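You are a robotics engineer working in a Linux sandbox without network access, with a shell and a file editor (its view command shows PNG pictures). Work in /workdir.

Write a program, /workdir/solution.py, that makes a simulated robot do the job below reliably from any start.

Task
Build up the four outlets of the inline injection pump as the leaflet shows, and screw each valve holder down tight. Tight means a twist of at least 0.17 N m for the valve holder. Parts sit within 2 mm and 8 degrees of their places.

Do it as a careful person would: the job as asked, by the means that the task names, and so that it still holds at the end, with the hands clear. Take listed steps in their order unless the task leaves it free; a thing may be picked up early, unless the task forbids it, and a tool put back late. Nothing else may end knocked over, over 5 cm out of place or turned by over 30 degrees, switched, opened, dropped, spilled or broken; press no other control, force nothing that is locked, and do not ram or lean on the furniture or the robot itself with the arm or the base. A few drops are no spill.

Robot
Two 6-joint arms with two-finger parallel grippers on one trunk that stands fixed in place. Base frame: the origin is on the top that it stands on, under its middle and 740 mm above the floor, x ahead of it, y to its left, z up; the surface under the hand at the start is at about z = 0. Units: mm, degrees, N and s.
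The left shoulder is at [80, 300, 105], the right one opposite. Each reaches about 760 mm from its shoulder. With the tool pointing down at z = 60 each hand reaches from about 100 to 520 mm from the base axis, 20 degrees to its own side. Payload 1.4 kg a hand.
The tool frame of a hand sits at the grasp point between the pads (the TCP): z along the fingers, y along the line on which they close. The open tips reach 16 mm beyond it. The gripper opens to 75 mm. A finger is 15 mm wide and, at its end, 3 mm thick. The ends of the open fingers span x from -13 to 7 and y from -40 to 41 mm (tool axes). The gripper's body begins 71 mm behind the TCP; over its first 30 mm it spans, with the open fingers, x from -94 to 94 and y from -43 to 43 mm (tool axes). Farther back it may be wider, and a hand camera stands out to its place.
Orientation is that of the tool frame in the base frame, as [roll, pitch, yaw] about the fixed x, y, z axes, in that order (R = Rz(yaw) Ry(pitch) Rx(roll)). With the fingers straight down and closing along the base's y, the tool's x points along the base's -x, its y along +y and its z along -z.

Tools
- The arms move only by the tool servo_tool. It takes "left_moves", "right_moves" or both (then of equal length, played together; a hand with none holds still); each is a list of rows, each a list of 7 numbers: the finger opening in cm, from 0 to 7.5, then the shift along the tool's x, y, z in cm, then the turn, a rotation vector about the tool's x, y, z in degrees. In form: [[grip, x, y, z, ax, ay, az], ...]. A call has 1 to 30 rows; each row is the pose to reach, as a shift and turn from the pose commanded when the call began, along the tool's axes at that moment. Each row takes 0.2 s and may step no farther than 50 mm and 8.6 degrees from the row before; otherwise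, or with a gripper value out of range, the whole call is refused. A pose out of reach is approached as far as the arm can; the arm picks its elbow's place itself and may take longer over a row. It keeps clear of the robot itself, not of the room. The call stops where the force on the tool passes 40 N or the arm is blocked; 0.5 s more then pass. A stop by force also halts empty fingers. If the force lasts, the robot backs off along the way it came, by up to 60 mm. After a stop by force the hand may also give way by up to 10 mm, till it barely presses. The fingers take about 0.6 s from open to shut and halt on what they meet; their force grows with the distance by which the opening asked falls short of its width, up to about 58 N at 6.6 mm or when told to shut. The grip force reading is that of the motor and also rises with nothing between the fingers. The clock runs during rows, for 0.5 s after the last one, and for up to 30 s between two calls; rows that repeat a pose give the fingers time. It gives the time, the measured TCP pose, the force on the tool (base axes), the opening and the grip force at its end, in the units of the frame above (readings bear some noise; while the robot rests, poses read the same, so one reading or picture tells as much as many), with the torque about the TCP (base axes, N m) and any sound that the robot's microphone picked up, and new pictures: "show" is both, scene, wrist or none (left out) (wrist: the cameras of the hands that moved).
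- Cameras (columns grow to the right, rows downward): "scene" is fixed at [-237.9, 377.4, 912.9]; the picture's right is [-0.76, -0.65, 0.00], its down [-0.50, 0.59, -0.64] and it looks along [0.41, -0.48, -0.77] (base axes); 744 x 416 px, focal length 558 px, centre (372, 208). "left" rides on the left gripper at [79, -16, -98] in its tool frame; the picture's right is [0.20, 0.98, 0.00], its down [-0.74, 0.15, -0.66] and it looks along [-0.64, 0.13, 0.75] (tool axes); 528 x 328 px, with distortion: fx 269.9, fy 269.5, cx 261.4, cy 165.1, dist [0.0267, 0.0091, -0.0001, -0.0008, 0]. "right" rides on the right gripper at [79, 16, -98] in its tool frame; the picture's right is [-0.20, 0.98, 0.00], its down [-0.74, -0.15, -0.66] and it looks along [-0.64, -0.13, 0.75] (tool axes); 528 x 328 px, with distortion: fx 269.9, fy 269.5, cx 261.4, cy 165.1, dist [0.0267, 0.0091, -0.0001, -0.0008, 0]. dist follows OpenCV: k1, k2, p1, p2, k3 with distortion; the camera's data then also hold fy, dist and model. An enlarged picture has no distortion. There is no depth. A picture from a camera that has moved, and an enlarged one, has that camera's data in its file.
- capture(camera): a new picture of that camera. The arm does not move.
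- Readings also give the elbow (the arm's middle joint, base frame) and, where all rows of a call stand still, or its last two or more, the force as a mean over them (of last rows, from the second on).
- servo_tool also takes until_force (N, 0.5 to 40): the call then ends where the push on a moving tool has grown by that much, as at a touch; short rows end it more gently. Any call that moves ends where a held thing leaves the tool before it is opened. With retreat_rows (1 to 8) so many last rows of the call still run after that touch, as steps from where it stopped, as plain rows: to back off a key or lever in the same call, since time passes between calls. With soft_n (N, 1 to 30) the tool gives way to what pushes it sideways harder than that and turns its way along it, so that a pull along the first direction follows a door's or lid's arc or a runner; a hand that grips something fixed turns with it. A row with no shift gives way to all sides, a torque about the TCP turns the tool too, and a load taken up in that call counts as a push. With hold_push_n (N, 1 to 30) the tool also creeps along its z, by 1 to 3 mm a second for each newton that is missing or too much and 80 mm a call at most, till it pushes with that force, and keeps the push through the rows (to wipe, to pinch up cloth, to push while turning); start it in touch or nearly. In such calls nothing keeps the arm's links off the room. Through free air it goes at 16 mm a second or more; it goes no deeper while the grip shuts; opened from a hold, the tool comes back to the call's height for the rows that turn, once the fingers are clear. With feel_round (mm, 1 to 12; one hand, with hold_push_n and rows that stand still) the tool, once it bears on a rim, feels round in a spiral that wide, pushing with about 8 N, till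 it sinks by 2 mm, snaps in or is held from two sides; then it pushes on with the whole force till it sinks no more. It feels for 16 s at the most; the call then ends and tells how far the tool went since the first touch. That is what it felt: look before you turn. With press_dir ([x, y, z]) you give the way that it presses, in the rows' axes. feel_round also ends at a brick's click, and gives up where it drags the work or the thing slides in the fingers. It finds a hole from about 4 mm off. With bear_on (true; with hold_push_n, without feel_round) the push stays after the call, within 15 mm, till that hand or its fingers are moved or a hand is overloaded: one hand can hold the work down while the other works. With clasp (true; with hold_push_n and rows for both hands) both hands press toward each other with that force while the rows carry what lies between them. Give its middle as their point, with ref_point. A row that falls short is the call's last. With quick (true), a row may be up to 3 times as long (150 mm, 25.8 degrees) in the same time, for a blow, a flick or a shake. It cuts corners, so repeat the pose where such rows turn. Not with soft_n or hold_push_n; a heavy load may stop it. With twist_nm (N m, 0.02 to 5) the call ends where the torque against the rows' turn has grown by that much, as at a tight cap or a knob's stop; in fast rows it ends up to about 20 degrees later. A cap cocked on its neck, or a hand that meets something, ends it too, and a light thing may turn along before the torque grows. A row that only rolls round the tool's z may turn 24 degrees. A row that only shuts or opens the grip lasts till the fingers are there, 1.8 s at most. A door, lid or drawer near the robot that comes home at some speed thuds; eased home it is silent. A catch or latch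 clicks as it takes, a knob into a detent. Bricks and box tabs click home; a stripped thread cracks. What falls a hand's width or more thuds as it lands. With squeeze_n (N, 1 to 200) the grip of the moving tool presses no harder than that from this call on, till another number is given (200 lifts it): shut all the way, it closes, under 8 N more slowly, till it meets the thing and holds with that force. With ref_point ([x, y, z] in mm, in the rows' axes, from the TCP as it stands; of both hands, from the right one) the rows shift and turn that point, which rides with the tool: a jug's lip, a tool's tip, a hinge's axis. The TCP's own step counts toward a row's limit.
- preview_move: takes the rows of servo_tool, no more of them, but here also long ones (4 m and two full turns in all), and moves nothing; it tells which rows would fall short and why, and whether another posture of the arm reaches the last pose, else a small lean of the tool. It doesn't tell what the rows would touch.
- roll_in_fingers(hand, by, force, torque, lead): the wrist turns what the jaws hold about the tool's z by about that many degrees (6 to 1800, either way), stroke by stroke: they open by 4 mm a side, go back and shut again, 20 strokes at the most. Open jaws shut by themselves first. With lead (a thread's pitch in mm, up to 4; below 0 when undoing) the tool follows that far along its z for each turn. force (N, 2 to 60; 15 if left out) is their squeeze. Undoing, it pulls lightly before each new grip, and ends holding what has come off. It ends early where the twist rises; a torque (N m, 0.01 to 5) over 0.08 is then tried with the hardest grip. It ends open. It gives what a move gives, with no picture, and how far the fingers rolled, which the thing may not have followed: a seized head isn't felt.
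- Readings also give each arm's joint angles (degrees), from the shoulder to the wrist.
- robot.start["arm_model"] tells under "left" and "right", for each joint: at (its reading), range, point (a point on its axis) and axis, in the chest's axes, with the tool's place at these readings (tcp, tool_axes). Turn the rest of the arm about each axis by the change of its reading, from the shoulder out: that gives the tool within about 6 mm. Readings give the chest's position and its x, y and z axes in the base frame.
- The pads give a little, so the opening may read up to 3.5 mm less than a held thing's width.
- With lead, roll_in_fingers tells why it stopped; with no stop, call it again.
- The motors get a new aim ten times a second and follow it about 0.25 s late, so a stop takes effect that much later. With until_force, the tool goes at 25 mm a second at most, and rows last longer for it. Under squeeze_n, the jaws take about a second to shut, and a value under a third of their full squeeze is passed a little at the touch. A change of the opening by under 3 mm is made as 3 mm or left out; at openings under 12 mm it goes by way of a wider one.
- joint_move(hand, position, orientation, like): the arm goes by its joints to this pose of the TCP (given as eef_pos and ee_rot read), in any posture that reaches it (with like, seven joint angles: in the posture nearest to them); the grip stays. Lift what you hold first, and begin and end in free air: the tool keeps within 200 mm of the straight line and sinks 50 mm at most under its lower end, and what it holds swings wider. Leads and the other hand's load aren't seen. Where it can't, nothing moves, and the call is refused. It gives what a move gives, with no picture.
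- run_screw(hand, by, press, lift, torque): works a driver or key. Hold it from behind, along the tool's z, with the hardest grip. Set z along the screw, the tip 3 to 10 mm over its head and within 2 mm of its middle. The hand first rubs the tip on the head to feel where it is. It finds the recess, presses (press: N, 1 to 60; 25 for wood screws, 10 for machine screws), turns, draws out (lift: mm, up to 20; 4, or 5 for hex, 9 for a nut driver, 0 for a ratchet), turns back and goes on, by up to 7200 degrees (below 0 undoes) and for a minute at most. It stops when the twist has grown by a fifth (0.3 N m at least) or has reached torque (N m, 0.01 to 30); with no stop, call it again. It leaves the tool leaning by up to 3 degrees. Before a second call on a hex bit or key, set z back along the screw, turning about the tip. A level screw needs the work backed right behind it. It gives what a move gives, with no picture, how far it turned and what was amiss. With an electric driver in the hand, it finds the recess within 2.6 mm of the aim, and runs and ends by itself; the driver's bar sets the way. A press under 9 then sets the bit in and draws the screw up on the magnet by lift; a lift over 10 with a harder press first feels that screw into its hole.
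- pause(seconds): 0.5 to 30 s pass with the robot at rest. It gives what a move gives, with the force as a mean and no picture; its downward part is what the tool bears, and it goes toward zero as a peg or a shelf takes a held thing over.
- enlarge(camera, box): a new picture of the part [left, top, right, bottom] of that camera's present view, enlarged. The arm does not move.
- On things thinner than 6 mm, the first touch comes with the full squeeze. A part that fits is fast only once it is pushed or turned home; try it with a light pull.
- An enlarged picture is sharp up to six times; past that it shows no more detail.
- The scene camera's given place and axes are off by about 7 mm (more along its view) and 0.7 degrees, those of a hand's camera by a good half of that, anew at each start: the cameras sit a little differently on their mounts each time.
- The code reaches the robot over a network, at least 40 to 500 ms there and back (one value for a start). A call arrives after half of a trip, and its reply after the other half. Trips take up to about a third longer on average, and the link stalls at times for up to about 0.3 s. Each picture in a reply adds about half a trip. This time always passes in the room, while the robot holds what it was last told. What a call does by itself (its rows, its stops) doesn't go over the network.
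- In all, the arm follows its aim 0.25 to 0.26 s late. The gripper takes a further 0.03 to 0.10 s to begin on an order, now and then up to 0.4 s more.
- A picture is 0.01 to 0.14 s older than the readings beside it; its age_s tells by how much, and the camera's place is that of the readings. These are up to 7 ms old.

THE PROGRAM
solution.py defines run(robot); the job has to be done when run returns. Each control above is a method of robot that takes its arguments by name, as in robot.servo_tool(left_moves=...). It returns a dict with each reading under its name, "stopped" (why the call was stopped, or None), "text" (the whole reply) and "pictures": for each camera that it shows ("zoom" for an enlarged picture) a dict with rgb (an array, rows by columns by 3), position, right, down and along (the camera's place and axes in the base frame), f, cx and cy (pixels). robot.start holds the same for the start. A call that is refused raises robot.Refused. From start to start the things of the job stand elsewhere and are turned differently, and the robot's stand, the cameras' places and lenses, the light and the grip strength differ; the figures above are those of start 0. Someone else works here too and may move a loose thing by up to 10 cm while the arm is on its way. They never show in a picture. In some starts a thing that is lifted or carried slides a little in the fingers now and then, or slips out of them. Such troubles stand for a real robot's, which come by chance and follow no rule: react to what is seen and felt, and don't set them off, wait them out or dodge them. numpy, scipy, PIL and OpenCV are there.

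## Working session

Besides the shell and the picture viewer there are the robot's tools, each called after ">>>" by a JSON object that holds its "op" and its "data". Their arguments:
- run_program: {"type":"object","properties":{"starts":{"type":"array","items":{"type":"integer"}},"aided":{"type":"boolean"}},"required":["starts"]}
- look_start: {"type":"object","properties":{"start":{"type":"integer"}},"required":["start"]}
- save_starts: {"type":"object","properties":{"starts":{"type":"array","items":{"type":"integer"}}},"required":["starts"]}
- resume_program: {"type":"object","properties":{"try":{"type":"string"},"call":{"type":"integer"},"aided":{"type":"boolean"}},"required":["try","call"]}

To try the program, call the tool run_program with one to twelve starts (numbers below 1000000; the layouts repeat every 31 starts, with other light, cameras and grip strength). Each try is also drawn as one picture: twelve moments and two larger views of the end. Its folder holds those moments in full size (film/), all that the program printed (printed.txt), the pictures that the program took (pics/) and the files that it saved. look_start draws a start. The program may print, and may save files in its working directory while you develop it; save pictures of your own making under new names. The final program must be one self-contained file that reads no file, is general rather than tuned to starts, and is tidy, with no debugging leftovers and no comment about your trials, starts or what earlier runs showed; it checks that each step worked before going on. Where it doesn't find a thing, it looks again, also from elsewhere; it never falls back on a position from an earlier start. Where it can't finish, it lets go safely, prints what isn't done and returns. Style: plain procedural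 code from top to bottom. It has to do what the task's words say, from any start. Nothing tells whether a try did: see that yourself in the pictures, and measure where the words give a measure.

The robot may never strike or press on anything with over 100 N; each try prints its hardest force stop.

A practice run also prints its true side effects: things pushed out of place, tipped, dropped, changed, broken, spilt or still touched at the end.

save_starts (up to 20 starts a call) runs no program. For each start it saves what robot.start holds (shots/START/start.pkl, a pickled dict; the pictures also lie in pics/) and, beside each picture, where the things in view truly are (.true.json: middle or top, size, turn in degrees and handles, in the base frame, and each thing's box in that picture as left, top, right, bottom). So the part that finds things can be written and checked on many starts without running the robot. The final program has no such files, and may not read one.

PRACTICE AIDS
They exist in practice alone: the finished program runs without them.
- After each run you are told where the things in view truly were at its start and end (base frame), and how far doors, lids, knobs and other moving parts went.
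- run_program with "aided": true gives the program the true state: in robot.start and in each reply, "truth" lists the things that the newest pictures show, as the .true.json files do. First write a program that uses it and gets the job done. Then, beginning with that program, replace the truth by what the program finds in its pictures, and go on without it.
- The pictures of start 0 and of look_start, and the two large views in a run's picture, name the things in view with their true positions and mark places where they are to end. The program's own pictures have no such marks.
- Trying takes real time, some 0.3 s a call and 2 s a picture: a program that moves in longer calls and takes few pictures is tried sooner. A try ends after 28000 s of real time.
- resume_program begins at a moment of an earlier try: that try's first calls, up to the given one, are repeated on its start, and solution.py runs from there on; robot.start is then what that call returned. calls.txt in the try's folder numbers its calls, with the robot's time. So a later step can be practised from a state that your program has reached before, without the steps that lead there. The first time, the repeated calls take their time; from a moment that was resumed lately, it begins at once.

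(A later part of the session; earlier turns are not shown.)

```bash
cd /workdir && cat src/a_geometry.py src/b_shapes.py src/c_vision.py
```

```text
"""Build up the four outlets of the inline injection pump.

The scene camera finds the pump, the parts board and the leaflets. The hand camera fits edge models of them to
calibrate the arm, and to line up each part with its bore. Units are mm, degrees and N.
"""
import functools
import itertools
from types import SimpleNamespace

import cv2
import numpy as np
from numpy.linalg import inv, norm
from scipy.optimize import least_squares
from scipy.spatial import ConvexHull
from scipy.spatial.transform import Rotation

S = SimpleNamespace()


def need(condition, trouble):
    if not condition:
        raise RuntimeError(trouble)


# ---------------------------------------------------------------- poses

def pose(position=(0, 0, 0), turn=(0, 0, 0)):
    """A 4x4 pose from a position and a rotation vector."""
    T = np.eye(4)
    T[:3, :3] = cv2.Rodrigues(np.radians(np.asarray(turn, float)))[0]
    T[:3, 3] = position
    return T


def flat(x, y, z=0.0, yaw=0.0):
    return pose((x, y, z), (0, 0, yaw))


def shifted(T, dz):
    return pose((0, 0, dz)) @ T


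def twist(v):
    return pose(v[:3], v[3:])


def untwist(T):
    return np.r_[T[:3, 3], Rotation.from_matrix(T[:3, :3]).as_rotvec(degrees=True)]


def apply(T, points):
    return np.asarray(points, float) @ T[:3, :3].T + T[:3, 3]


def unit(v):
    return v / (norm(v, axis=-1, keepdims=True) + 1e-12)


def yaw_of(T):
    return np.degrees(np.arctan2(T[1, 0], T[0, 0]))


def lean_of(T):
    return np.degrees(np.arccos(np.clip(T[2, 2], -1, 1)))


def level(T, z):
    """The upright pose at height z that is nearest to T."""
    return flat(T[0, 3], T[1, 3], z, yaw_of(T))


def wrap(angle, period=360.0):
    return (angle + period / 2) % period - period / 2


def from_axes(x, y, z, position):
    u, _, v = np.linalg.svd(np.c_[x, y, z].astype(float))
    T = pose(position)
    T[:3, :3] = u @ v
    return T


# ---------------------------------------------------------------- shapes
# A shape has edges (rings, lines and rods, whose outline depends on the view), convex solids that hide things and
# stand in the hand's way, and marks: the level edges by which it is swept for.

def shape(edges, bodies, marks=None, step=2.5):
    bodies = [np.asarray(points, float) for points in bodies]
    corners = np.vstack(bodies) if bodies else np.zeros((1, 3))
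    middle = (corners.min(0) + corners.max(0)) / 2
    return SimpleNamespace(edges=edges, marks=marks, step=step, corners=corners, middle=middle,
                           radius=norm(corners - middle, axis=1).max(),
                           solids=[np.unique(ConvexHull(points).equations.round(5), axis=0) for points in bodies])


def box(x0, x1, y0, y1, z0, z1):
    return [(x, y, z) for x in (x0, x1) for y in (y0, y1) for z in (z0, z1)]


def polygon(r, z, sides):
    return [(r * np.cos(a), r * np.sin(a), z) for a in np.arange(sides) * 2 * np.pi / sides]


def post(r, z0, z1, sides=20):
    return polygon(r, z0, sides) + polygon(r, z1, sides)


def ring(r, z, x=0.0, y=0.0):
    return [('ring', np.array([x, y, z], float), r)]


def line(a, b):
    return [('line', np.array(a, float), np.array(b, float))]


def rod(a, b, r, outward=None):
    return [('rod', np.array(a, float), np.array(b, float), r, outward)]


def loop(points):
    return sum((line(a, b) for a, b in zip(points, points[1:] + points[:1])), [])


def rectangle(x0, x1, y0, y1, z):
    return loop([(x0, y0, z), (x1, y0, z), (x1, y1, z), (x0, y1, z)])


def rounded_block(x, y, z0, z1, r):
    """The top and upright edges of a block with rounded edges."""
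    edges = []
    for s in (1, -1):
        edges += rod((r - x, s * (y - r), z1 - r), (x - r, s * (y - r), z1 - r), r, (0, s, 1))
        edges += rod((s * (x - r), r - y, z1 - r), (s * (x - r), y - r, z1 - r), r, (s, 0, 1))
        for t in (1, -1):
            edges += rod((s * (x - r), t * (y - r), z0), (s * (x - r), t * (y - r), z1 - r), r, (s, t, 0))
    return edges


def turned(pieces, edges=(), bodies=(), step=1.4):
    """A turned part, from the convex pieces of its profile, each a list of (radius, height), and what else it has."""
    edges = list(edges)
    for piece in pieces:
        edges += sum((ring(r, z) for r, z in piece), [])
        for (r, low), (next_r, high) in zip(piece, piece[1:]):
            if r == next_r and high - low > 2.2:
                edges += rod((0, 0, low + 0.5), (0, 0, high - 0.5), r)
    return shape(edges, [sum((polygon(r, z, 20) for r, z in piece), []) for piece in pieces] + list(bodies), step=step)


def outline(edges, step, eye):
    """Points along the edges as seen from the eye, and the edges' directions there."""
    points, ways = [], []
    for kind, a, b, *rest in edges:
        if kind == 'ring':
            n = max(10, int(2 * np.pi * b / step))
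            c, s = np.cos((np.arange(n) + 0.5) * 2 * np.pi / n), np.sin((np.arange(n) + 0.5) * 2 * np.pi / n)
            points.append(a + b * np.array([c, s, 0 * c]).T)
            ways.append(np.array([-s, c, 0 * c]).T)
            continue
        n, way = max(2, int(norm(b - a) / step / 1.5)), unit(b - a)
        along = a + np.outer((np.arange(n) + 0.5) / n, b - a)
        shifts = [np.zeros(3)]
        if kind == 'rod':
            r, outward = rest
            toward = eye - a - way * (way @ (eye - a))
            c = min(0.999, r / (norm(toward) + 1e-9))
            across = np.sqrt(1 - c * c) * np.cross(way, unit(toward))
            normals = [c * unit(toward) + s * across for s in (1, -1)]
            shifts = [r * m for m in normals if outward is None or m @ outward > 1]
        for shift in shifts:
            points.append(along + shift)
            ways.append(np.tile(way, (n, 1)))
    return np.vstack(points), np.vstack(ways)


def hidden(points, eye, things):
    """Which points the things (pose, shape) hide from the eye."""
    out, rays = np.zeros(len(points), bool), unit(points - eye)
    for T, form in things:
        middle = apply(T, form.middle) - eye
        near = ~out & (middle @ middle - (rays @ middle) ** 2 < form.radius ** 2)
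        if not near.any():
            continue
        p, e = apply(inv(T), points[near]), apply(inv(T), eye)
        hit = np.zeros(len(p), bool)
        for planes in form.solids:
            start = p @ planes[:, :3].T + planes[:, 3] + 0.06
            rate = (e - p) @ planes[:, :3].T
            t = -start / np.where(np.abs(rate) < 1e-9, 1e-9, rate)
            hit |= np.where(rate < 0, t, 0).max(1).clip(0) < np.where(rate >= 0, t, 1).min(1).clip(max=1)
        if form is PUMP:
            mouth = p + (e - p) * (-p[:, 2:] / (e[2] - p[:, 2:]))
            for u in BORES:
                hit &= ~((norm(p[:, :2] - (u, 0), axis=1) < 11.4) & (norm(mouth[:, :2] - (u, 0), axis=1) < 10.9))
        out[near] = hit
    return out


def distances(points, things, most=60.0):
    """How far each point lies outside the things, or a little less."""
    best = np.full(len(points), float(most))
    for T, form in things:
        if norm(points - apply(T, form.middle), axis=1).min() < form.radius + most:
            p = apply(inv(T), points)
            for planes in form.solids:
                best = np.minimum(best, (p @ planes[:, :3].T + planes[:, 3]).max(1))
    return best


@functools.cache
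def fingers(width, margin):
    """The two fingers and the gripper's body in the tool frame, grown by a margin."""
    bodies = [box(-60, 12, -70, 70, -92, -62)]
    for s in (1, -1):
        for sections in ([(15.5 + margin, -6, 3.0), (-5, -22, 6.6)], [(-5, -22, 6.6), (-66, -80, 30)]):
            bodies.append([(x, s * y, z) for z, back, thick in sections for x in (6.7 + margin, back - margin)
                           for y in (width / 2 - margin, width / 2 + thick + margin)])
    return shape([], bodies)


# The fingertips' reach beyond the tool's origin, and the turn that points the fingers down.
TIP = 17.5
FLIP = pose(turn=(0, 180, 0))

# The pump's frame lies in its top face, x along the bores and away from the governor.
PUMP_TOP = 125.5
BORES = (-75.0, -25.0, 25.0, 75.0)
MOUTHS = sum((ring(11.45, 0, u) for u in BORES), [])
PUMP = shape(
    MOUTHS + sum((ring(16.5, 0.2, u) for u in BORES), []) + rounded_block(105, 24, -58, 0, 3)
    + rectangle(-119.5, 119.5, -54.7, 54.7, -113),
    [box(-104, 104, -23, 23, -110, -0.1), box(-104, 104, -32, 32, -113, -61), box(-89, 89, -27, 0, -60, -24),
     box(-149, -105, -36, 36, -113, -15), box(100, 142, -27, 27, -113, -61), box(-119, 119, -54, 54, -126, -113.3)],
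    MOUTHS * 2 + rectangle(-104, 104, -23, 23, 0) + rectangle(-147, -108, -34, 34, -15)
    + line((-110, -55, -113), (110, -55, -113)))

# The parts' frames lie at their feet, z up.
BARREL = turned([[(6.5, 0), (8, 1.5), (8, 38.6)], [(11, 38.9), (11, 46.8), (10.5, 47.3)]], ring(4, 47.4))
VALVE = turned([[(11, 0.3), (11, 3.6), (10.8, 4.3)], [(7, 4.3), (7, 15.05), (6.1, 16.35)],
                [(3, 16.35), (3, 20.9), (1.85, 22.3)]])
WASHER = turned([[(11.1, 0.4), (11.1, 1.65)]], ring(7.45, 1.75) + ring(7.45, 0.3))
SPRING = turned([[(5.75, 1.2), (5.75, 17.9)]], ring(3.75, 18.3) + ring(3.75, 0.8), step=1.0)
HOLDER = turned(
    [[(10.95, 0.8), (10.95, 11.2)], [(5.95, 36.8), (5.95, 47.1)]],
    ring(10.25, 11.5) + rod((0, 0, 12.5), (0, 0, 17.5), 10.25) + ring(1.8, 47.2)
    + sum((loop(polygon(r, z, 6)) for r, z in ((12.7, 18.7), (12.7, 35.5), (12, 36.2))), [])
    + sum((line(a, a[:2] + (35,)) for a in polygon(12.7, 19.5, 6)), []),
    [post(12.7, 18.7, 35.5, 6) + polygon(12, 36.2, 6), post(10.2, 0, 18.7)])

# The board's frame lies on the table under its middle; the rows of parts follow each other along x.
COLUMNS = (-67.5, -22.5, 22.5, 67.5)
BOARD = shape(
    rectangle(-100, 100, -95, 95, 11.7) + rectangle(-95, -61, -90, 90, 44)
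    + sum((rectangle(15, 45, v - 4, v + 4, 20) for v in COLUMNS), []),
    [box(-95, -61, -90, 90, 0, 44), box(-99, 99, -94, 94, 0, 11.7)] + [box(15, 45, v - 4, v + 4, 11, 20) for v in COLUMNS],
    rectangle(-100, 100, -95, 95, 12) + rectangle(-95, -61, -90, 90, 44)
    + sum((ring(11, 59, -78, v) + ring(11, 16, -22, v) + ring(11, 20, 30, v) + ring(6, 26, 80, v) for v in COLUMNS), []))

CROWN = shape([], [box(-88, 88, -13, 13, 0, 45)])
IDLE_ARM = shape([], [post(50, 0, 450)])
TABLE = shape([], [box(-900, 900, -1200, 1200, -50, 0)])
MAST = shape([], [post(50, 0, 80), post(25, 0, 700)])
ARM_FOOT = shape([], [post(42, 0, 110), box(-40, 40, -100, 100, 0, 8)])
LEAFLETS = shape([], [[(x + 0.55 * z, y, z) for x in (0, 300) for y in (-900, 900) for z in (0, 270)]])


# ---------------------------------------------------------------- pictures

def features(rgb, blur):
    """Brightness and two colour contrasts, scaled so that their edges count about alike."""
    im = cv2.GaussianBlur(rgb.astype('f4'), (0, 0), blur)
    log = np.log(im + 12)
    return np.dstack([np.sqrt(im.mean(2) + 10) / 5.5, 1.2 * (log[..., 0] - log[..., 2]),
                      2.5 * (log[..., 1] - log.mean(2))]).astype('f4')


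def gradients(im):
    return cv2.Sobel(im, -1, 1, 0) / 8, cv2.Sobel(im, -1, 0, 1) / 8


def prepare(raw, camera=None):
    """A picture without distortion, with its gradients and its camera's pose."""
    rgb, f, centre = np.asarray(raw['rgb']), raw['f'], np.array([raw['cx'], raw['cy']]) - 0.5
    if 'dist' in raw:
        K = np.array([[f, 0, centre[0]], [0, raw['fy'], centre[1]], [0, 0, 1]])
        plain = np.array([[f, 0, centre[0]], [0, f, centre[1]], [0, 0, 1]])
        maps = cv2.initUndistortRectifyMap(K, np.array(raw['dist'], float), None, plain, rgb.shape[1::-1], cv2.CV_32FC1)
        rgb = cv2.remap(rgb, *maps, cv2.INTER_CUBIC, borderMode=cv2.BORDER_REPLICATE)
    if camera is None:
        camera = from_axes(raw['right'], raw['down'], raw['along'], raw['position'])
    im = features(rgb, 0.8)
    gx, gy = gradients(im)
    return SimpleNamespace(rgb=rgb, im=im, gx=gx, gy=gy, field=cv2.GaussianBlur(directions(im), (0, 0), 1.6),
                           f=f, centre=centre, camera=camera, cover=[], changed=1, doubt=2.6)


def project(pic, points):
    p = apply(inv(pic.camera), points)
    return p[..., :2] / np.maximum(p[..., 2:], 1) * pic.f + pic.centre


def in_view(pic, points, margin=6):
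    uv = project(pic, points)
    ahead = apply(inv(pic.camera), points)[..., 2] > 20
    return ahead & (uv > margin).all(-1) & (uv < np.array(pic.rgb.shape[1::-1]) - 1 - margin).all(-1)


def sample(im, uv):
    return cv2.remap(im, uv.astype('f4'), None, cv2.INTER_LINEAR)


def seen_edges(pic, things, others):
    """The things' edge points that the picture can show, with their pixels and their normals in the picture."""
    eye, points, ways = pic.camera[:3, 3], [], []
    for T, form in things:
        p, w = outline(form.edges, form.step, apply(inv(T), eye))
        points.append(apply(T, p))
        ways.append(w @ T[:3, :3].T)
    points, ways = np.vstack(points), np.vstack(ways)
    keep = in_view(pic, points)
    keep[keep] = ~hidden(points[keep], eye, things + others + pic.cover)
    return points[keep], ways[keep]


def normals_of(pic, points, ways):
    uv = project(pic, points)
    t = unit(project(pic, points + 0.1 * ways) - uv)
    return uv, np.c_[t[:, 1], -t[:, 0]]


def contrast(pic, uv, normals):
    """The strength of edges across the normals at uv (points by places by 2)."""
    return norm(sample(pic.gx, uv) * normals[:, None, :1] + sample(pic.gy, uv) * normals[:, None, 1:], axis=2)


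def nearest_edges(pic, uv, normals, reach):
    """How far along each normal the likeliest edge lies, and how clear it is."""
    steps = np.arange(-reach - 1, reach + 1.01, 0.5)
    places = uv[:, None] + normals[:, None] * steps[:, None]
    g = sum(contrast(pic, places + k * normals[:, None, ::-1] * (-1, 1), normals) for k in (-1.5, 0, 1.5)) / 3
    peaks = (g[:, 1:-1] >= g[:, :-2]) & (g[:, 1:-1] > g[:, 2:])
    merit = peaks * np.sqrt(g[:, 1:-1]) * np.exp(-0.5 * (steps[1:-1] / (0.7 * reach)) ** 2)
    i, j = np.arange(len(uv)), merit.argmax(1) + 1
    a, b, c = g[i, j - 1], g[i, j], g[i, j + 1]
    offset = steps[j] + np.clip(0.25 * (a - c) / np.minimum(a - 2 * b + c, -1e-9), -0.5, 0.5)
    return offset, (merit.max(1) > 0) * b * b / (b * b + 0.015 ** 2)


def support(pic, uv, normals):
    """From about 0 to 1 for each point: is there an edge that runs its way?"""
    across = contrast(pic, uv[:, None], normals)[:, 0] ** 2
    along = contrast(pic, uv[:, None], normals[:, ::-1] * (-1, 1))[:, 0] ** 2
    return (across - along) / (across + along + 0.02 ** 2)


def fit(pics, things, others, pivot, sigma, reaches):
    """Move the things as one, about the pivot, till their edges lie on those in the pictures.

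    sigma tells how far each of the six motions is to be expected; reaches are the search distances (mm), round by
    round. Gives the motion, what the pictures alone tell about it, and a score for the match.
    """
    prior, x = np.diag(1 / np.square(np.asarray(sigma, float))), np.zeros(6)
    motion, info, seen = np.eye(4), np.zeros((6, 6)), []
    for k, reach in enumerate(reaches):
        if k % 3 == 0:
            moved = [(motion @ T, form) for T, form in things]
            seen = [(pic, *seen_edges(pic, moved, others), inv(motion)) for pic in pics]
            seen = [entry for entry in seen if len(entry[1]) > 3]
        info, pull, frame = np.zeros((6, 6)), -prior @ x, motion @ pivot
        for pic, points, ways, back in seen:
            points = apply(motion @ back, points)
            uv, normals = normals_of(pic, points, ways)
            p = apply(inv(pic.camera), points)
            pixels = max(1.5, reach * pic.f / np.median(p[:, 2]))
            offset, weight = nearest_edges(pic, uv, normals, pixels)
            weight = weight / (1 + (3 * offset / pixels) ** 2) / max(0.6, pixels / 3) ** 2
            g = np.c_[normals, -(normals * p[:, :2]).sum(1) / p[:, 2]] * pic.f / p[:, 2:] @ pic.camera[:3, :3].T
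            J = np.c_[g @ frame[:3, :3], np.radians(np.cross(points - frame[:3, 3], g)) @ frame[:3, :3]]
            info += J.T @ (J * weight[:, None])
            pull += J.T @ (weight * offset)
        x += np.linalg.solve(info + prior, pull)
        motion = pivot @ twist(x) @ inv(pivot)
    marks = [support(pic, *normals_of(pic, apply(motion @ back, points), ways)) for pic, points, ways, back in seen]
    marks = np.concatenate(marks + [np.zeros(5)])
    return SimpleNamespace(motion=motion, x=x, info=info, score=marks.mean(), count=len(marks) - 5)


def grid(centre, half, cell, z):
    xs, ys = (centre[k] + np.arange(-round(half[k] / cell), round(half[k] / cell) + 1) * cell for k in (0, 1))
    return np.dstack(np.meshgrid(xs, ys) + (np.full((len(ys), len(xs)), z),))


def directions(im):
    """The direction of the edges in a picture, as a doubled angle."""
    gx, gy = gradients(im)
    field = np.dstack([(gx * gx - gy * gy).sum(2), 2 * (gx * gy).sum(2)])
    return field / ((gx * gx + gy * gy).sum(2, keepdims=True) + 0.03 ** 2)


def align(pic, things, others, reach):
    """The turn about the camera, by up to reach degrees, that fits the things to the picture. Where the reach is wide,
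    the camera's roll and its distance are in doubt as well."""
    points, ways = seen_edges(pic, things, others)
    if len(points) < 10:
        return np.eye(4)
    points, ways = (a[::1 + len(points) // 700] for a in (points, ways))
    x, y = normals_of(pic, points, ways)[1].T
    turns = Rotation.from_rotvec(grid((0, 0), (reach, reach), 160 / pic.f, 0).reshape(-1, 3), degrees=True).as_matrix()
    best = (-np.inf, None)
    for z, roll in itertools.product((-12, 0, 12), (-5, -2.5, 0, 2.5, 5)) if reach > 3 else [(0, 0)]:
        p = apply(flat(0, 0, z, roll) @ inv(pic.camera), points) @ turns.transpose(0, 2, 1)
        scores = (sample(pic.field, p[..., :2] / p[..., 2:] * pic.f + pic.centre) * np.c_[x * x - y * y, 2 * x * y]).sum((1, 2))
        turn = from_axes(*turns[scores.argmax()].T, (0, 0, 0))
        best = max(best, (scores.max(), turn @ flat(0, 0, z, roll)), key=lambda found: found[0])
    return pic.camera @ best[1] @ inv(pic.camera)


def edge_field(pics, places, cell):
    """The direction of edges over a level grid of places, as the pictures show it."""
    total, count = 0, 0
    for pic in pics:
        pixels = cell * pic.f / norm(places.mean((0, 1)) - pic.camera[:3, 3])
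        field = directions(sample(cv2.GaussianBlur(pic.im, (0, 0), max(0.3, 0.4 * pixels)), project(pic, places)))
        valid = cv2.erode(in_view(pic, places, 2).astype('u1'), None)[..., None]
        total = total + valid * field
        count = count + valid
    return cv2.GaussianBlur((total / np.maximum(count, 1)).astype('f4'), (0, 0), 0.6)


def match(field, points, ways, size):
    """How well edges through the points (in cells, within size) match the field, at each shift."""
    cells, (x, y) = np.round(points[:, :2]).astype(int).clip(-size, size) + size, unit(ways[:, :2]).T
    stamp = np.zeros((2 * size + 1, 2 * size + 1, 2), 'f4')
    np.add.at(stamp, (cells[:, 1], cells[:, 0]), np.c_[y * y - x * x, -2 * x * y])
    return cv2.matchTemplate(field, stamp, cv2.TM_CCORR)


def sweep(pics, form, centre, half, cell, yaws):
    """The upright pose within half of the centre at which the thing's marks match best."""
    points, ways = outline(form.marks, cell, np.zeros(3))
    size = int(norm(points[:, :2], axis=1).max() / cell) + 2
    layers = [(points[:, 2] == h, edge_field(pics, grid(centre, np.add(half, size * cell), cell, centre[2] + h), cell))
              for h in np.unique(points[:, 2])]
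    scores = np.array([sum(match(field, apply(turn, points[k]) / cell, apply(turn, ways[k]), size) for k, field in layers)
                       for turn in (flat(0, 0, 0, yaw) for yaw in yaws)])
    n, i, j = np.unravel_index(scores.argmax(), scores.shape)
    return flat(*(centre[:2] + (np.array([j, i]) - (np.array(scores.shape[:0:-1]) - 1) / 2) * cell), centre[2], yaws[n])


def colours(pic, points):
    """The picture's brightness and colour contrasts at the points."""
    return sample(pic.im, project(pic, points)[None])[0] if len(points) else np.zeros((0, 3))


def changes(pic, before):
    """Where the picture differs from an earlier one from the same posture, apart from the exposure and soft shadows."""
    grey = [cv2.cvtColor(p.rgb, cv2.COLOR_RGB2GRAY) for p in (pic, before)]
    flow = cv2.DISOpticalFlow_create(cv2.DISOPTICAL_FLOW_PRESET_MEDIUM).calc(*grey, None)
    pixels = np.dstack(np.meshgrid(*map(np.arange, grey[0].shape[::-1]))) + cv2.GaussianBlur(flow, (0, 0), 6)
    now, then = pic.im, sample(before.im, pixels.clip(0, np.array(grey[0].shape[::-1]) - 1))
    then[..., 0] *= np.median(now[..., 0] / then[..., 0])
    then += (cv2.medianBlur((128.5 + 100 * (now - then)).clip(0, 255).astype('u1'), 91) - np.float32(128)) / 100
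    beyond = [np.maximum(a - cv2.dilate(b, None), cv2.erode(b, None) - a) for a, b in ((now, then), (then, now))]
    changed = (norm(np.maximum(*beyond).clip(0), axis=2) > 0.11).astype('u1')
    return cv2.morphologyEx(cv2.medianBlur(changed, 3), cv2.MORPH_CLOSE, None)
```

```bash
cd /workdir && cat src/d_arm.py src/e_moves.py
```

```text
# ---------------------------------------------------------------- the arm's model and its calibration
# The calibration holds six joint offsets, six joint compliances, a twist of the tool and the stand's shift and lean.

JOINTS = [0, 1, 3, 4, 5, 6]
EXPECTED = np.r_[0.01, 1.5, 1.5, 2.5, 2.5, 2.5, 0.01, 0.5, 0.5, 0.8, 0.8, 0.01, 1, 0.5, 1, [0.4] * 3, 12, 12, 1.5, 0.3, 0.3]
PLAY = np.diag(np.square([0.5, 0.5, 0.5, 0.15, 0.15, 0.15]))


def arm_of(hand):
    m, start = S.robot.start['arm_model'][hand], S.robot.start
    return SimpleNamespace(
        hand=hand, chest=from_axes(*start['chest axes'], start['chest position']), zero=np.array(m['at'])[JOINTS],
        axes=unit(np.array(m['axis'])[JOINTS]), points=np.array(m['point'])[JOINTS],
        limits=np.array(m['range'])[JOINTS].T, tool=from_axes(*m['tool_axes'], m['tcp']))


def chain(q):
    """The tool's pose at joint angles q, the joints' points, and the tool's motion for a degree of each joint."""
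    arm, T, axes, points = S.arm, S.arm.chest, [], []
    for axis, point, angle in zip(arm.axes, arm.points, q - arm.zero):
        axes.append(T[:3, :3] @ axis)
        points.append(apply(T, point))
        step = pose(turn=axis * angle)
        step[:3, 3] = point - step[:3, :3] @ point
        T = T @ step
    T = T @ arm.tool
    axes, points = np.array(axes), np.array(points)
    return T, points, np.c_[np.radians(np.cross(axes, T[:3, 3] - points)) @ T[:3, :3], axes @ T[:3, :3]].T


def adjoint(T):
    R = T[:3, :3]
    return np.block([[R, np.radians(np.cross(T[:3, 3], R.T).T)], [0 * R, R]])


def true_chain(q):
    """As chain, for where the calibrated working arm truly is; also how that depends on the calibration."""
    T, p, J = chain(q)
    axes = J[3:].T @ T[:3, :3].T
    masses = np.array([0, 1.3, 1.0, 0.45, 0.4, 0.7])
    centres = np.vstack([(p[:4] + p[1:5]) / 2, p[5], apply(T, (-43, 0, -90))])
    moment = np.cumsum((masses[:, None] * centres)[::-1], 0)[::-1] - np.cumsum(masses[::-1])[::-1, None] * p
    load = (np.cross(moment, (0, 0, -9.81e-3)) * axes).sum(1)
    T, p, J = chain(q + S.cal[:6] + S.cal[6:12] * load)
    T = pose(S.cal[18:21], (*S.cal[21:], 0)) @ T @ twist(S.cal[12:18])
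    return T, p, J, np.c_[J, J * load, np.eye(6), adjoint(inv(T))[:, :5]]


def tool_at(q):
    return S.fix @ true_chain(q)[0]


def solve(model, goal, q, limits):
    """Joint angles near q at which the model's tool is at the goal, or None."""
    for _ in range(25):
        T, _, J = model(q)[:3]
        error = untwist(inv(T) @ goal)
        if norm(error) < 0.01:
            return q
        step = np.linalg.solve(J.T @ J + 1e-4 * np.eye(6), J.T @ error)
        new = np.clip(q + step * min(1, 30 / np.abs(step).max()), *limits)
        if norm(new - q) < 1e-4:
            break
        q = new
    return None


def first_guess(goal):
    heading, side = bearing(goal[:3, 3]), np.sign(S.arm.axes[0, 2])
    return np.r_[side * heading, 15, 80, 60, 90, side * np.clip(wrap(heading - yaw_of(goal) + 180), -110, 110)]


def joints_for(goal, q=None, margin=1.0):
    """Joint angles that put the working tool truly at the goal, or None."""
    limits = S.arm.limits + [[margin], [-margin]]
    return solve(true_chain, inv(S.fix) @ goal, first_guess(goal) if q is None else q, limits)


def within_reach(goal, q=None):
    """Joint angles that bring the tool as near to the goal as they can. It rather leans than leaves its place."""
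    def misfit(q):
        T = tool_at(q)
        return np.r_[(apply(T, (0, 0, TIP)) - apply(goal, (0, 0, TIP))) * (1, 1, 3), 0.5 * untwist(inv(goal) @ T)[3:]]

    found, limits = joints_for(goal, q, 3.0), S.arm.limits + [[3], [-3]]
    if found is None:
        start = np.clip(first_guess(goal) if q is None else q, *limits)
        found = least_squares(misfit, start, bounds=limits, xtol=1e-4, ftol=1e-3, max_nfev=30).x
    return found


def foot_of(arm):
    return apply(arm.chest, arm.points[0]) * (1, 1, 0)


def bearing(point):
    x, y, _ = point - foot_of(S.arm)
    return np.degrees(np.arctan2(y, x))


def calibrate():
    """Fit the calibration and the poses of pump and board to all sightings of them. At the start, the fingertips are
    taken to have been about where they were read."""
    n, table = len(EXPECTED), inv(S.pump.pose) @ S.table.pose
    anchors = list({id(s.anchor): s.anchor for s in S.sightings}.values())
    for tolerance in (3000, 1000, 300, 100, 40, 40, 40):
        H = np.diag(1 / np.square(np.r_[EXPECTED, np.tile([14, 14, 0.7, 5], len(anchors))]))
        pull = H @ np.r_[-S.cal, np.ravel([untwist(inv(a.pose) @ a.spotted)[[0, 1, 2, 5]] for a in anchors])]
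        T, _, _, by_cal = true_chain(S.arm.zero)
        J = T[:2, :3] @ by_cal[:3]
        H[:n, :n] += J.T @ J
        pull[:n] += J.T @ (chain(S.arm.zero)[0] - T)[:2, 3]
        for s in S.sightings:
            T, _, _, by_cal = true_chain(s.q)
            k = n + 4 * [a is s.anchor for a in anchors].index(True)
            J = np.zeros((6, len(H)))
            J[:, :n], J[:, k:k + 4] = by_cal, -adjoint(inv(s.tool))[:, (0, 1, 2, 5)]
            error = untwist(inv(T) @ s.anchor.pose @ s.tool)
            W = s.weight / (1 + error @ s.weight @ error / tolerance)
            H += J.T @ W @ J
            pull += J.T @ W @ error
        x = np.linalg.solve(H, pull)
        S.cal = S.cal + x[:n]
        for a, d in zip(anchors, x[n:].reshape(-1, 4)):
            a.pose = a.pose @ flat(*d)
    S.fix, S.table.pose = np.eye(4), S.pump.pose @ table


# ---------------------------------------------------------------- moves

def reading():
    T = pose(S.reply[S.arm.hand + '_eef_pos'])
    T[:3, :3] = Rotation.from_euler('xyz', S.reply[S.arm.hand + '_ee_rot'], degrees=True).as_matrix()
    return T


def note(reply):
    """Take in a reply. The joint angles are made finer by the reading of the tool's pose."""
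    S.reply, hand = reply, S.arm.hand
    q = np.array(reply[hand + '_joint angles'])[JOINTS]
    fine = solve(chain, reading(), q, np.array([q - 3, q + 3]))
    S.q, S.width = q if fine is None else fine, reply[hand + '_width']


def tool():
    return tool_at(S.q)


def fingertips():
    return apply(tool(), (0, 0, TIP))


def between(waypoints, mm, degrees):
    """Joint angles along the waypoints, in steps no longer than given."""
    steps = []
    for a, b in zip(waypoints, waypoints[1:]):
        poses = [chain(q)[0] for q in np.linspace(a, b, 5)]
        size = [untwist(inv(A) @ B) for A, B in zip(poses, poses[1:])]
        n = int(4 * max(max(norm(d[:3]) / mm, norm(d[3:]) / degrees) for d in size)) + 1
        steps += list(np.linspace(a, b, n + 1)[1:])
    return steps


def rows_for(steps, opening):
    """The robot's rows for the steps. A turn that passes 180 degrees is carried on."""
    origin, rows = inv(chain(S.aim)[0]), [np.zeros(7)]
    for q in steps:
        d = untwist(origin @ chain(q)[0])
        turn = min((d[3:], d[3:] - 360 * unit(d[3:])), key=lambda turn: norm(turn - rows[-1][4:]))
        rows.append(np.r_[opening / 10, d[:3] / 10, turn])
    return {S.arm.hand + '_moves': np.array(rows[1:]).tolist()}


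def play(steps, opening=None, **options):
    """Run through the joint angles, a row each. A part that gets lost is a trouble, and so is a stop not asked for.

    Rows count from the joints' last aim. Noting that as nearer to where they are makes up for some of their lag.
    """
    S.opening = opening or S.opening
    steps = between([S.aim] + list(steps), 45, 8.2)
    for k in range(0, len(steps), 30):
        asked = {key: value for key, value in options.items() if key != 'show' or k + 30 >= len(steps)}
        note(S.robot.servo_tool(**rows_for(steps[k:k + 30], S.opening), **asked))
        S.aim = S.q if S.reply['stopped'] else steps[k:k + 30][-1]
        if S.held and S.width < S.opening + 2:
            name, S.held, S.in_vain, point = S.held.kind.name, None, [], fingertips()
            floor = floor_under(point[None])[0]
            S.last_seen = np.r_[point[:2], floor + 5] if point[2] < floor + 50 else None
            raise RuntimeError(f'a {name} has slipped out of the fingers')
        if S.reply['stopped'] and 'twist_nm' in options:
            return
        if S.reply['stopped'] or 'would meet' in S.reply['text']:
            S.barred.append(S.q)
            S.knocked = bool(S.reply['stopped'])
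            raise RuntimeError('the arm has been stopped on its way')
    S.aim = S.q + 0.75 * np.clip(S.aim - S.q, -0.7, 0.7)


def allowed(way, opening):
    """Whether the robot would go the whole way without coming too near itself."""
    steps = between(way, 60, 20)
    rows = rows_for(steps[::-1 - len(steps) // 30][::-1], min(75, S.width if S.held else opening))
    return 'short' not in S.robot.preview_move(**rows)['text']


def clamp(width, **options):
    play([S.aim] * 3, width - 7, squeeze_n=SQUEEZE, **options)


def let_go(opening, **options):
    S.held = None
    play([S.aim] * 3, min(opening, 75), squeeze_n=200, **options)


def straight(goal, mm=8.0):
    """Joint angles along the straight line to the goal, as far as the arm reaches."""
    steps, start = [S.q], tool()
    d = untwist(inv(start) @ goal)
    for share in np.linspace(0, 1, int(max(norm(d[:3]) / mm, norm(d[3:]) / 5)) + 2)[1:]:
        q = joints_for(start @ twist(d * share), steps[-1], 0.0)
        if q is None:
            break
        steps.append(q)
    return steps[1:] or steps


def rise(height):
    play(straight(shifted(tool(), height)))


def creep(goal, **options):
    steps = straight(goal, 1.5)
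    play(steps + steps[-1:], **options)


def stir(goal, **options):
    """Circle about the goal, ever wider and then ever closer."""
    radii = np.interp(range(25), (0, 9, 15, 24), (0.5, 3, 3, 0))
    play([straight(pose(apply(flat(0, 0, 0, 60 * n), (r, 0, 0))) @ goal)[-1] for n, r in enumerate(radii)], **options)


def rocking(q):
    """Joint angles that rock about q ever less. That frees the joints of most of the lag that friction has left."""
    return [q + share * np.array([0.5, 0.4, -0.8, 0.6, 0.8, 0.8]) for share in (1, -0.8, 0.6, -0.4, 0.2, 0)]


def settle(goal, slack=0.8):
    """Go to the goal, and again, ever less strictly, till friction leaves the fingertips within the slack of it."""
    q = joints_for(goal, S.q, 0.0)
    need(q is not None, 'a place is out of reach')
    for n in range(5):
        play(straight(goal, 6)[:-1] + rocking(q))
        off = norm(fingertips() - apply(goal, (0, 0, TIP)))
        if off < slack * (1 + n / 3) or n and off > 4.5:
            break


# ---------------------------------------------------------------- keeping clear

def pose_of(part):
    return part.anchor.pose @ part.place


def things(spare=None):
    """The pump, the board and the parts whose places are known, as (pose, shape)."""
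    return [(a.pose, a.form) for a in (S.pump, S.board)] + [
        (pose_of(p), p.kind.form) for p in S.parts if p.anchor and p is not spare]


def furniture():
    return [(pose(foot_of(S.arm)), ARM_FOOT), (pose(foot_of(S.other)), IDLE_ARM), (flat(0, 0), MAST)]


def obstacles(spare=None):
    """All that the hand keeps clear of. Behind the work, where the leaflets lean, it does not go at all."""
    back = max(apply(S.board.pose, BOARD.corners)[:, 0].max(), S.pump.pose[0, 3] + 90, S.back)
    return things(spare) + furniture() + [(flat(0, 0), TABLE), (flat(back, 0), LEAFLETS)]


def unseen():
    """The space over the table in which the parts that are still missing may stand."""
    return [(flat(0, 0, 45), TABLE)] if missing() else []


def hand_points(width):
    """Points over the hand, in the tool frame."""
    points = []
    for z in (TIP, 13, 7, 0, -9, -20, -31, -43, -56, -66):
        back = np.interp(-z, (-TIP, 4, 28, 43, 56), (-5.6, -21, -42, -64, -95))
        for y in (width / 2, width / 2 + np.interp(-z, (-TIP, 5, 66), (3, 6.6, 30))):
            points += [(x, s * y, z) for x in np.linspace(back, 6.5, 4 + int(-back / 12)) for s in (1, -1)]
    points += [(x, y, z) for x in np.linspace(-95, 8, 6) for y in (-43, -15, 15, 43) for z in (-68, -92)]
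    points += [np.add(p, (-43, 0, 0)) for z in (-120, -155, -190) for p in polygon(32, z, 6)]
    points += [S.camera[:3, 3] + (3, 0, -12) + s * 18 * axis for axis in np.eye(3) for s in (1, -1)]
    return np.array(points, float)


def clearance(q, points, solids, least):
    """The hand's room at q, as a multiple of what it should have: least at the fingertips, more behind them."""
    T, joints = true_chain(q)[:2]
    p, upper = apply(S.fix @ T, points), joints[2] - joints[1]
    along = np.clip((p - joints[1]) @ upper / (upper @ upper), 0, 1)
    own = min(norm(p - joints[1] - np.outer(along, upper), axis=1).min() - 36, distances(p, furniture()[:1]).min())
    forearm = distances(np.linspace(joints[2], joints[4], 12), solids).min() - 32
    room = distances(p, solids) / (least + 0.07 * np.clip(12 - points[:, 2], 0, 80))
    return min(room.min(), own / 20, forearm / 10, *(norm(q - barred) / 15 for barred in S.barred))


def raised(q, height, out):
    """Joint angles with the tool lifted from q to a height, and on the slant as far out from the arm's foot as given."""
    T = tool_at(q)
    away, up = (T[:3, 3] - foot_of(S.arm)) * (1, 1, 0), height - T[2, 3]
    return within_reach(pose(unit(away) * np.clip(out - norm(away), 0, up) + (0, 0, up)) @ T, q) if up > 0 else q


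def free_ways(start, goal, width):
    """Ways between two postures that go up, across and down, if need be swung out from the mast. The lowest roomy ones
    come first, and then the tight ones."""
    points, solids, tight, enough = hand_points(width), obstacles(), [], 0.3
    if S.held:
        points = np.vstack([points, apply(inv(S.hold), S.held.kind.form.corners[::3])])
    ends = [tool_at(q)[:3, 3] for q in (start, goal)]
    near_foot = min(norm((end - foot_of(S.arm))[:2]) for end in ends) < 140
    tops_at = functools.cache(lambda height, out: [raised(q, height, out) for q in (start, goal)])
    heights = (0, 45, 60, 80, 100, 130, 160, 185, 205, 225, 245, 265)
    for swung, height, out in itertools.product((180, 60, 30), heights, (0, 170)[:1 + near_foot]):
        tops = tops_at(height, out)
        if swung < 180 and max(abs(q[0]) for q in tops) < swung or height + out and tops[0] is start and tops[1] is goal:
            continue
        across = [tops[0], *(np.r_[np.clip(q[0], -swung, swung), q[1:]] for q in tops), tops[1]]
        upright = [q for q in between([start, tops[0]], 14, 8) + between([tops[1], goal], 14, 8)
                   if norm(ends - tool_at(q)[:3, 3], axis=1).min() > 12]
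        least = 1
        for room in itertools.chain((clearance(q, points, solids + unseen(), 9) for q in between(across, 14, 8)),
                                    (2 * clearance(q, points, solids, 1.5) for q in upright)):
            least = min(least, room)
            if least < enough:
                break
        else:
            if least == 1:
                yield [start, *across, goal]
            else:
                tight, enough = [[start, *across, goal]] + tight, min(1, least + 0.05)
    yield from tight


def route(goal, width, begun=()):
    """The first free way to a posture that the robot allows, or None. It may go on from a way already begun."""
    *lead, start = begun or [S.q]
    ways = (lead + way for way in free_ways(start, goal, width))
    return next((way for way in itertools.islice(ways, 5) if allowed(way, width)), None)


def follow(way, opening=None, **options):
    corners = [q for k, q in enumerate(way) if k == 0 or norm(q - way[k - 1]) > 1e-6]
    steps = sum((between([a, b], 30, 7) + [b] for a, b in zip(corners, corners[1:])), [])
    closing = [S.aim] * 3 if opening and opening < S.width - 10 else []
    play(closing + steps + rocking(way[-1]), opening, **options)


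def travel(goal, opening=None, **options):
    """Go to a pose of the tool, leaned as its reach asks, by the lowest free way."""
    S.fix = np.eye(4)
    q = within_reach(goal)
    way = norm((tool_at(q) - goal)[:3, 3]) < 20 and route(q, opening or S.width)
    if not way:
        S.barred.append(q)
        raise RuntimeError('there is no free way')
    follow(way, opening, **options)
```

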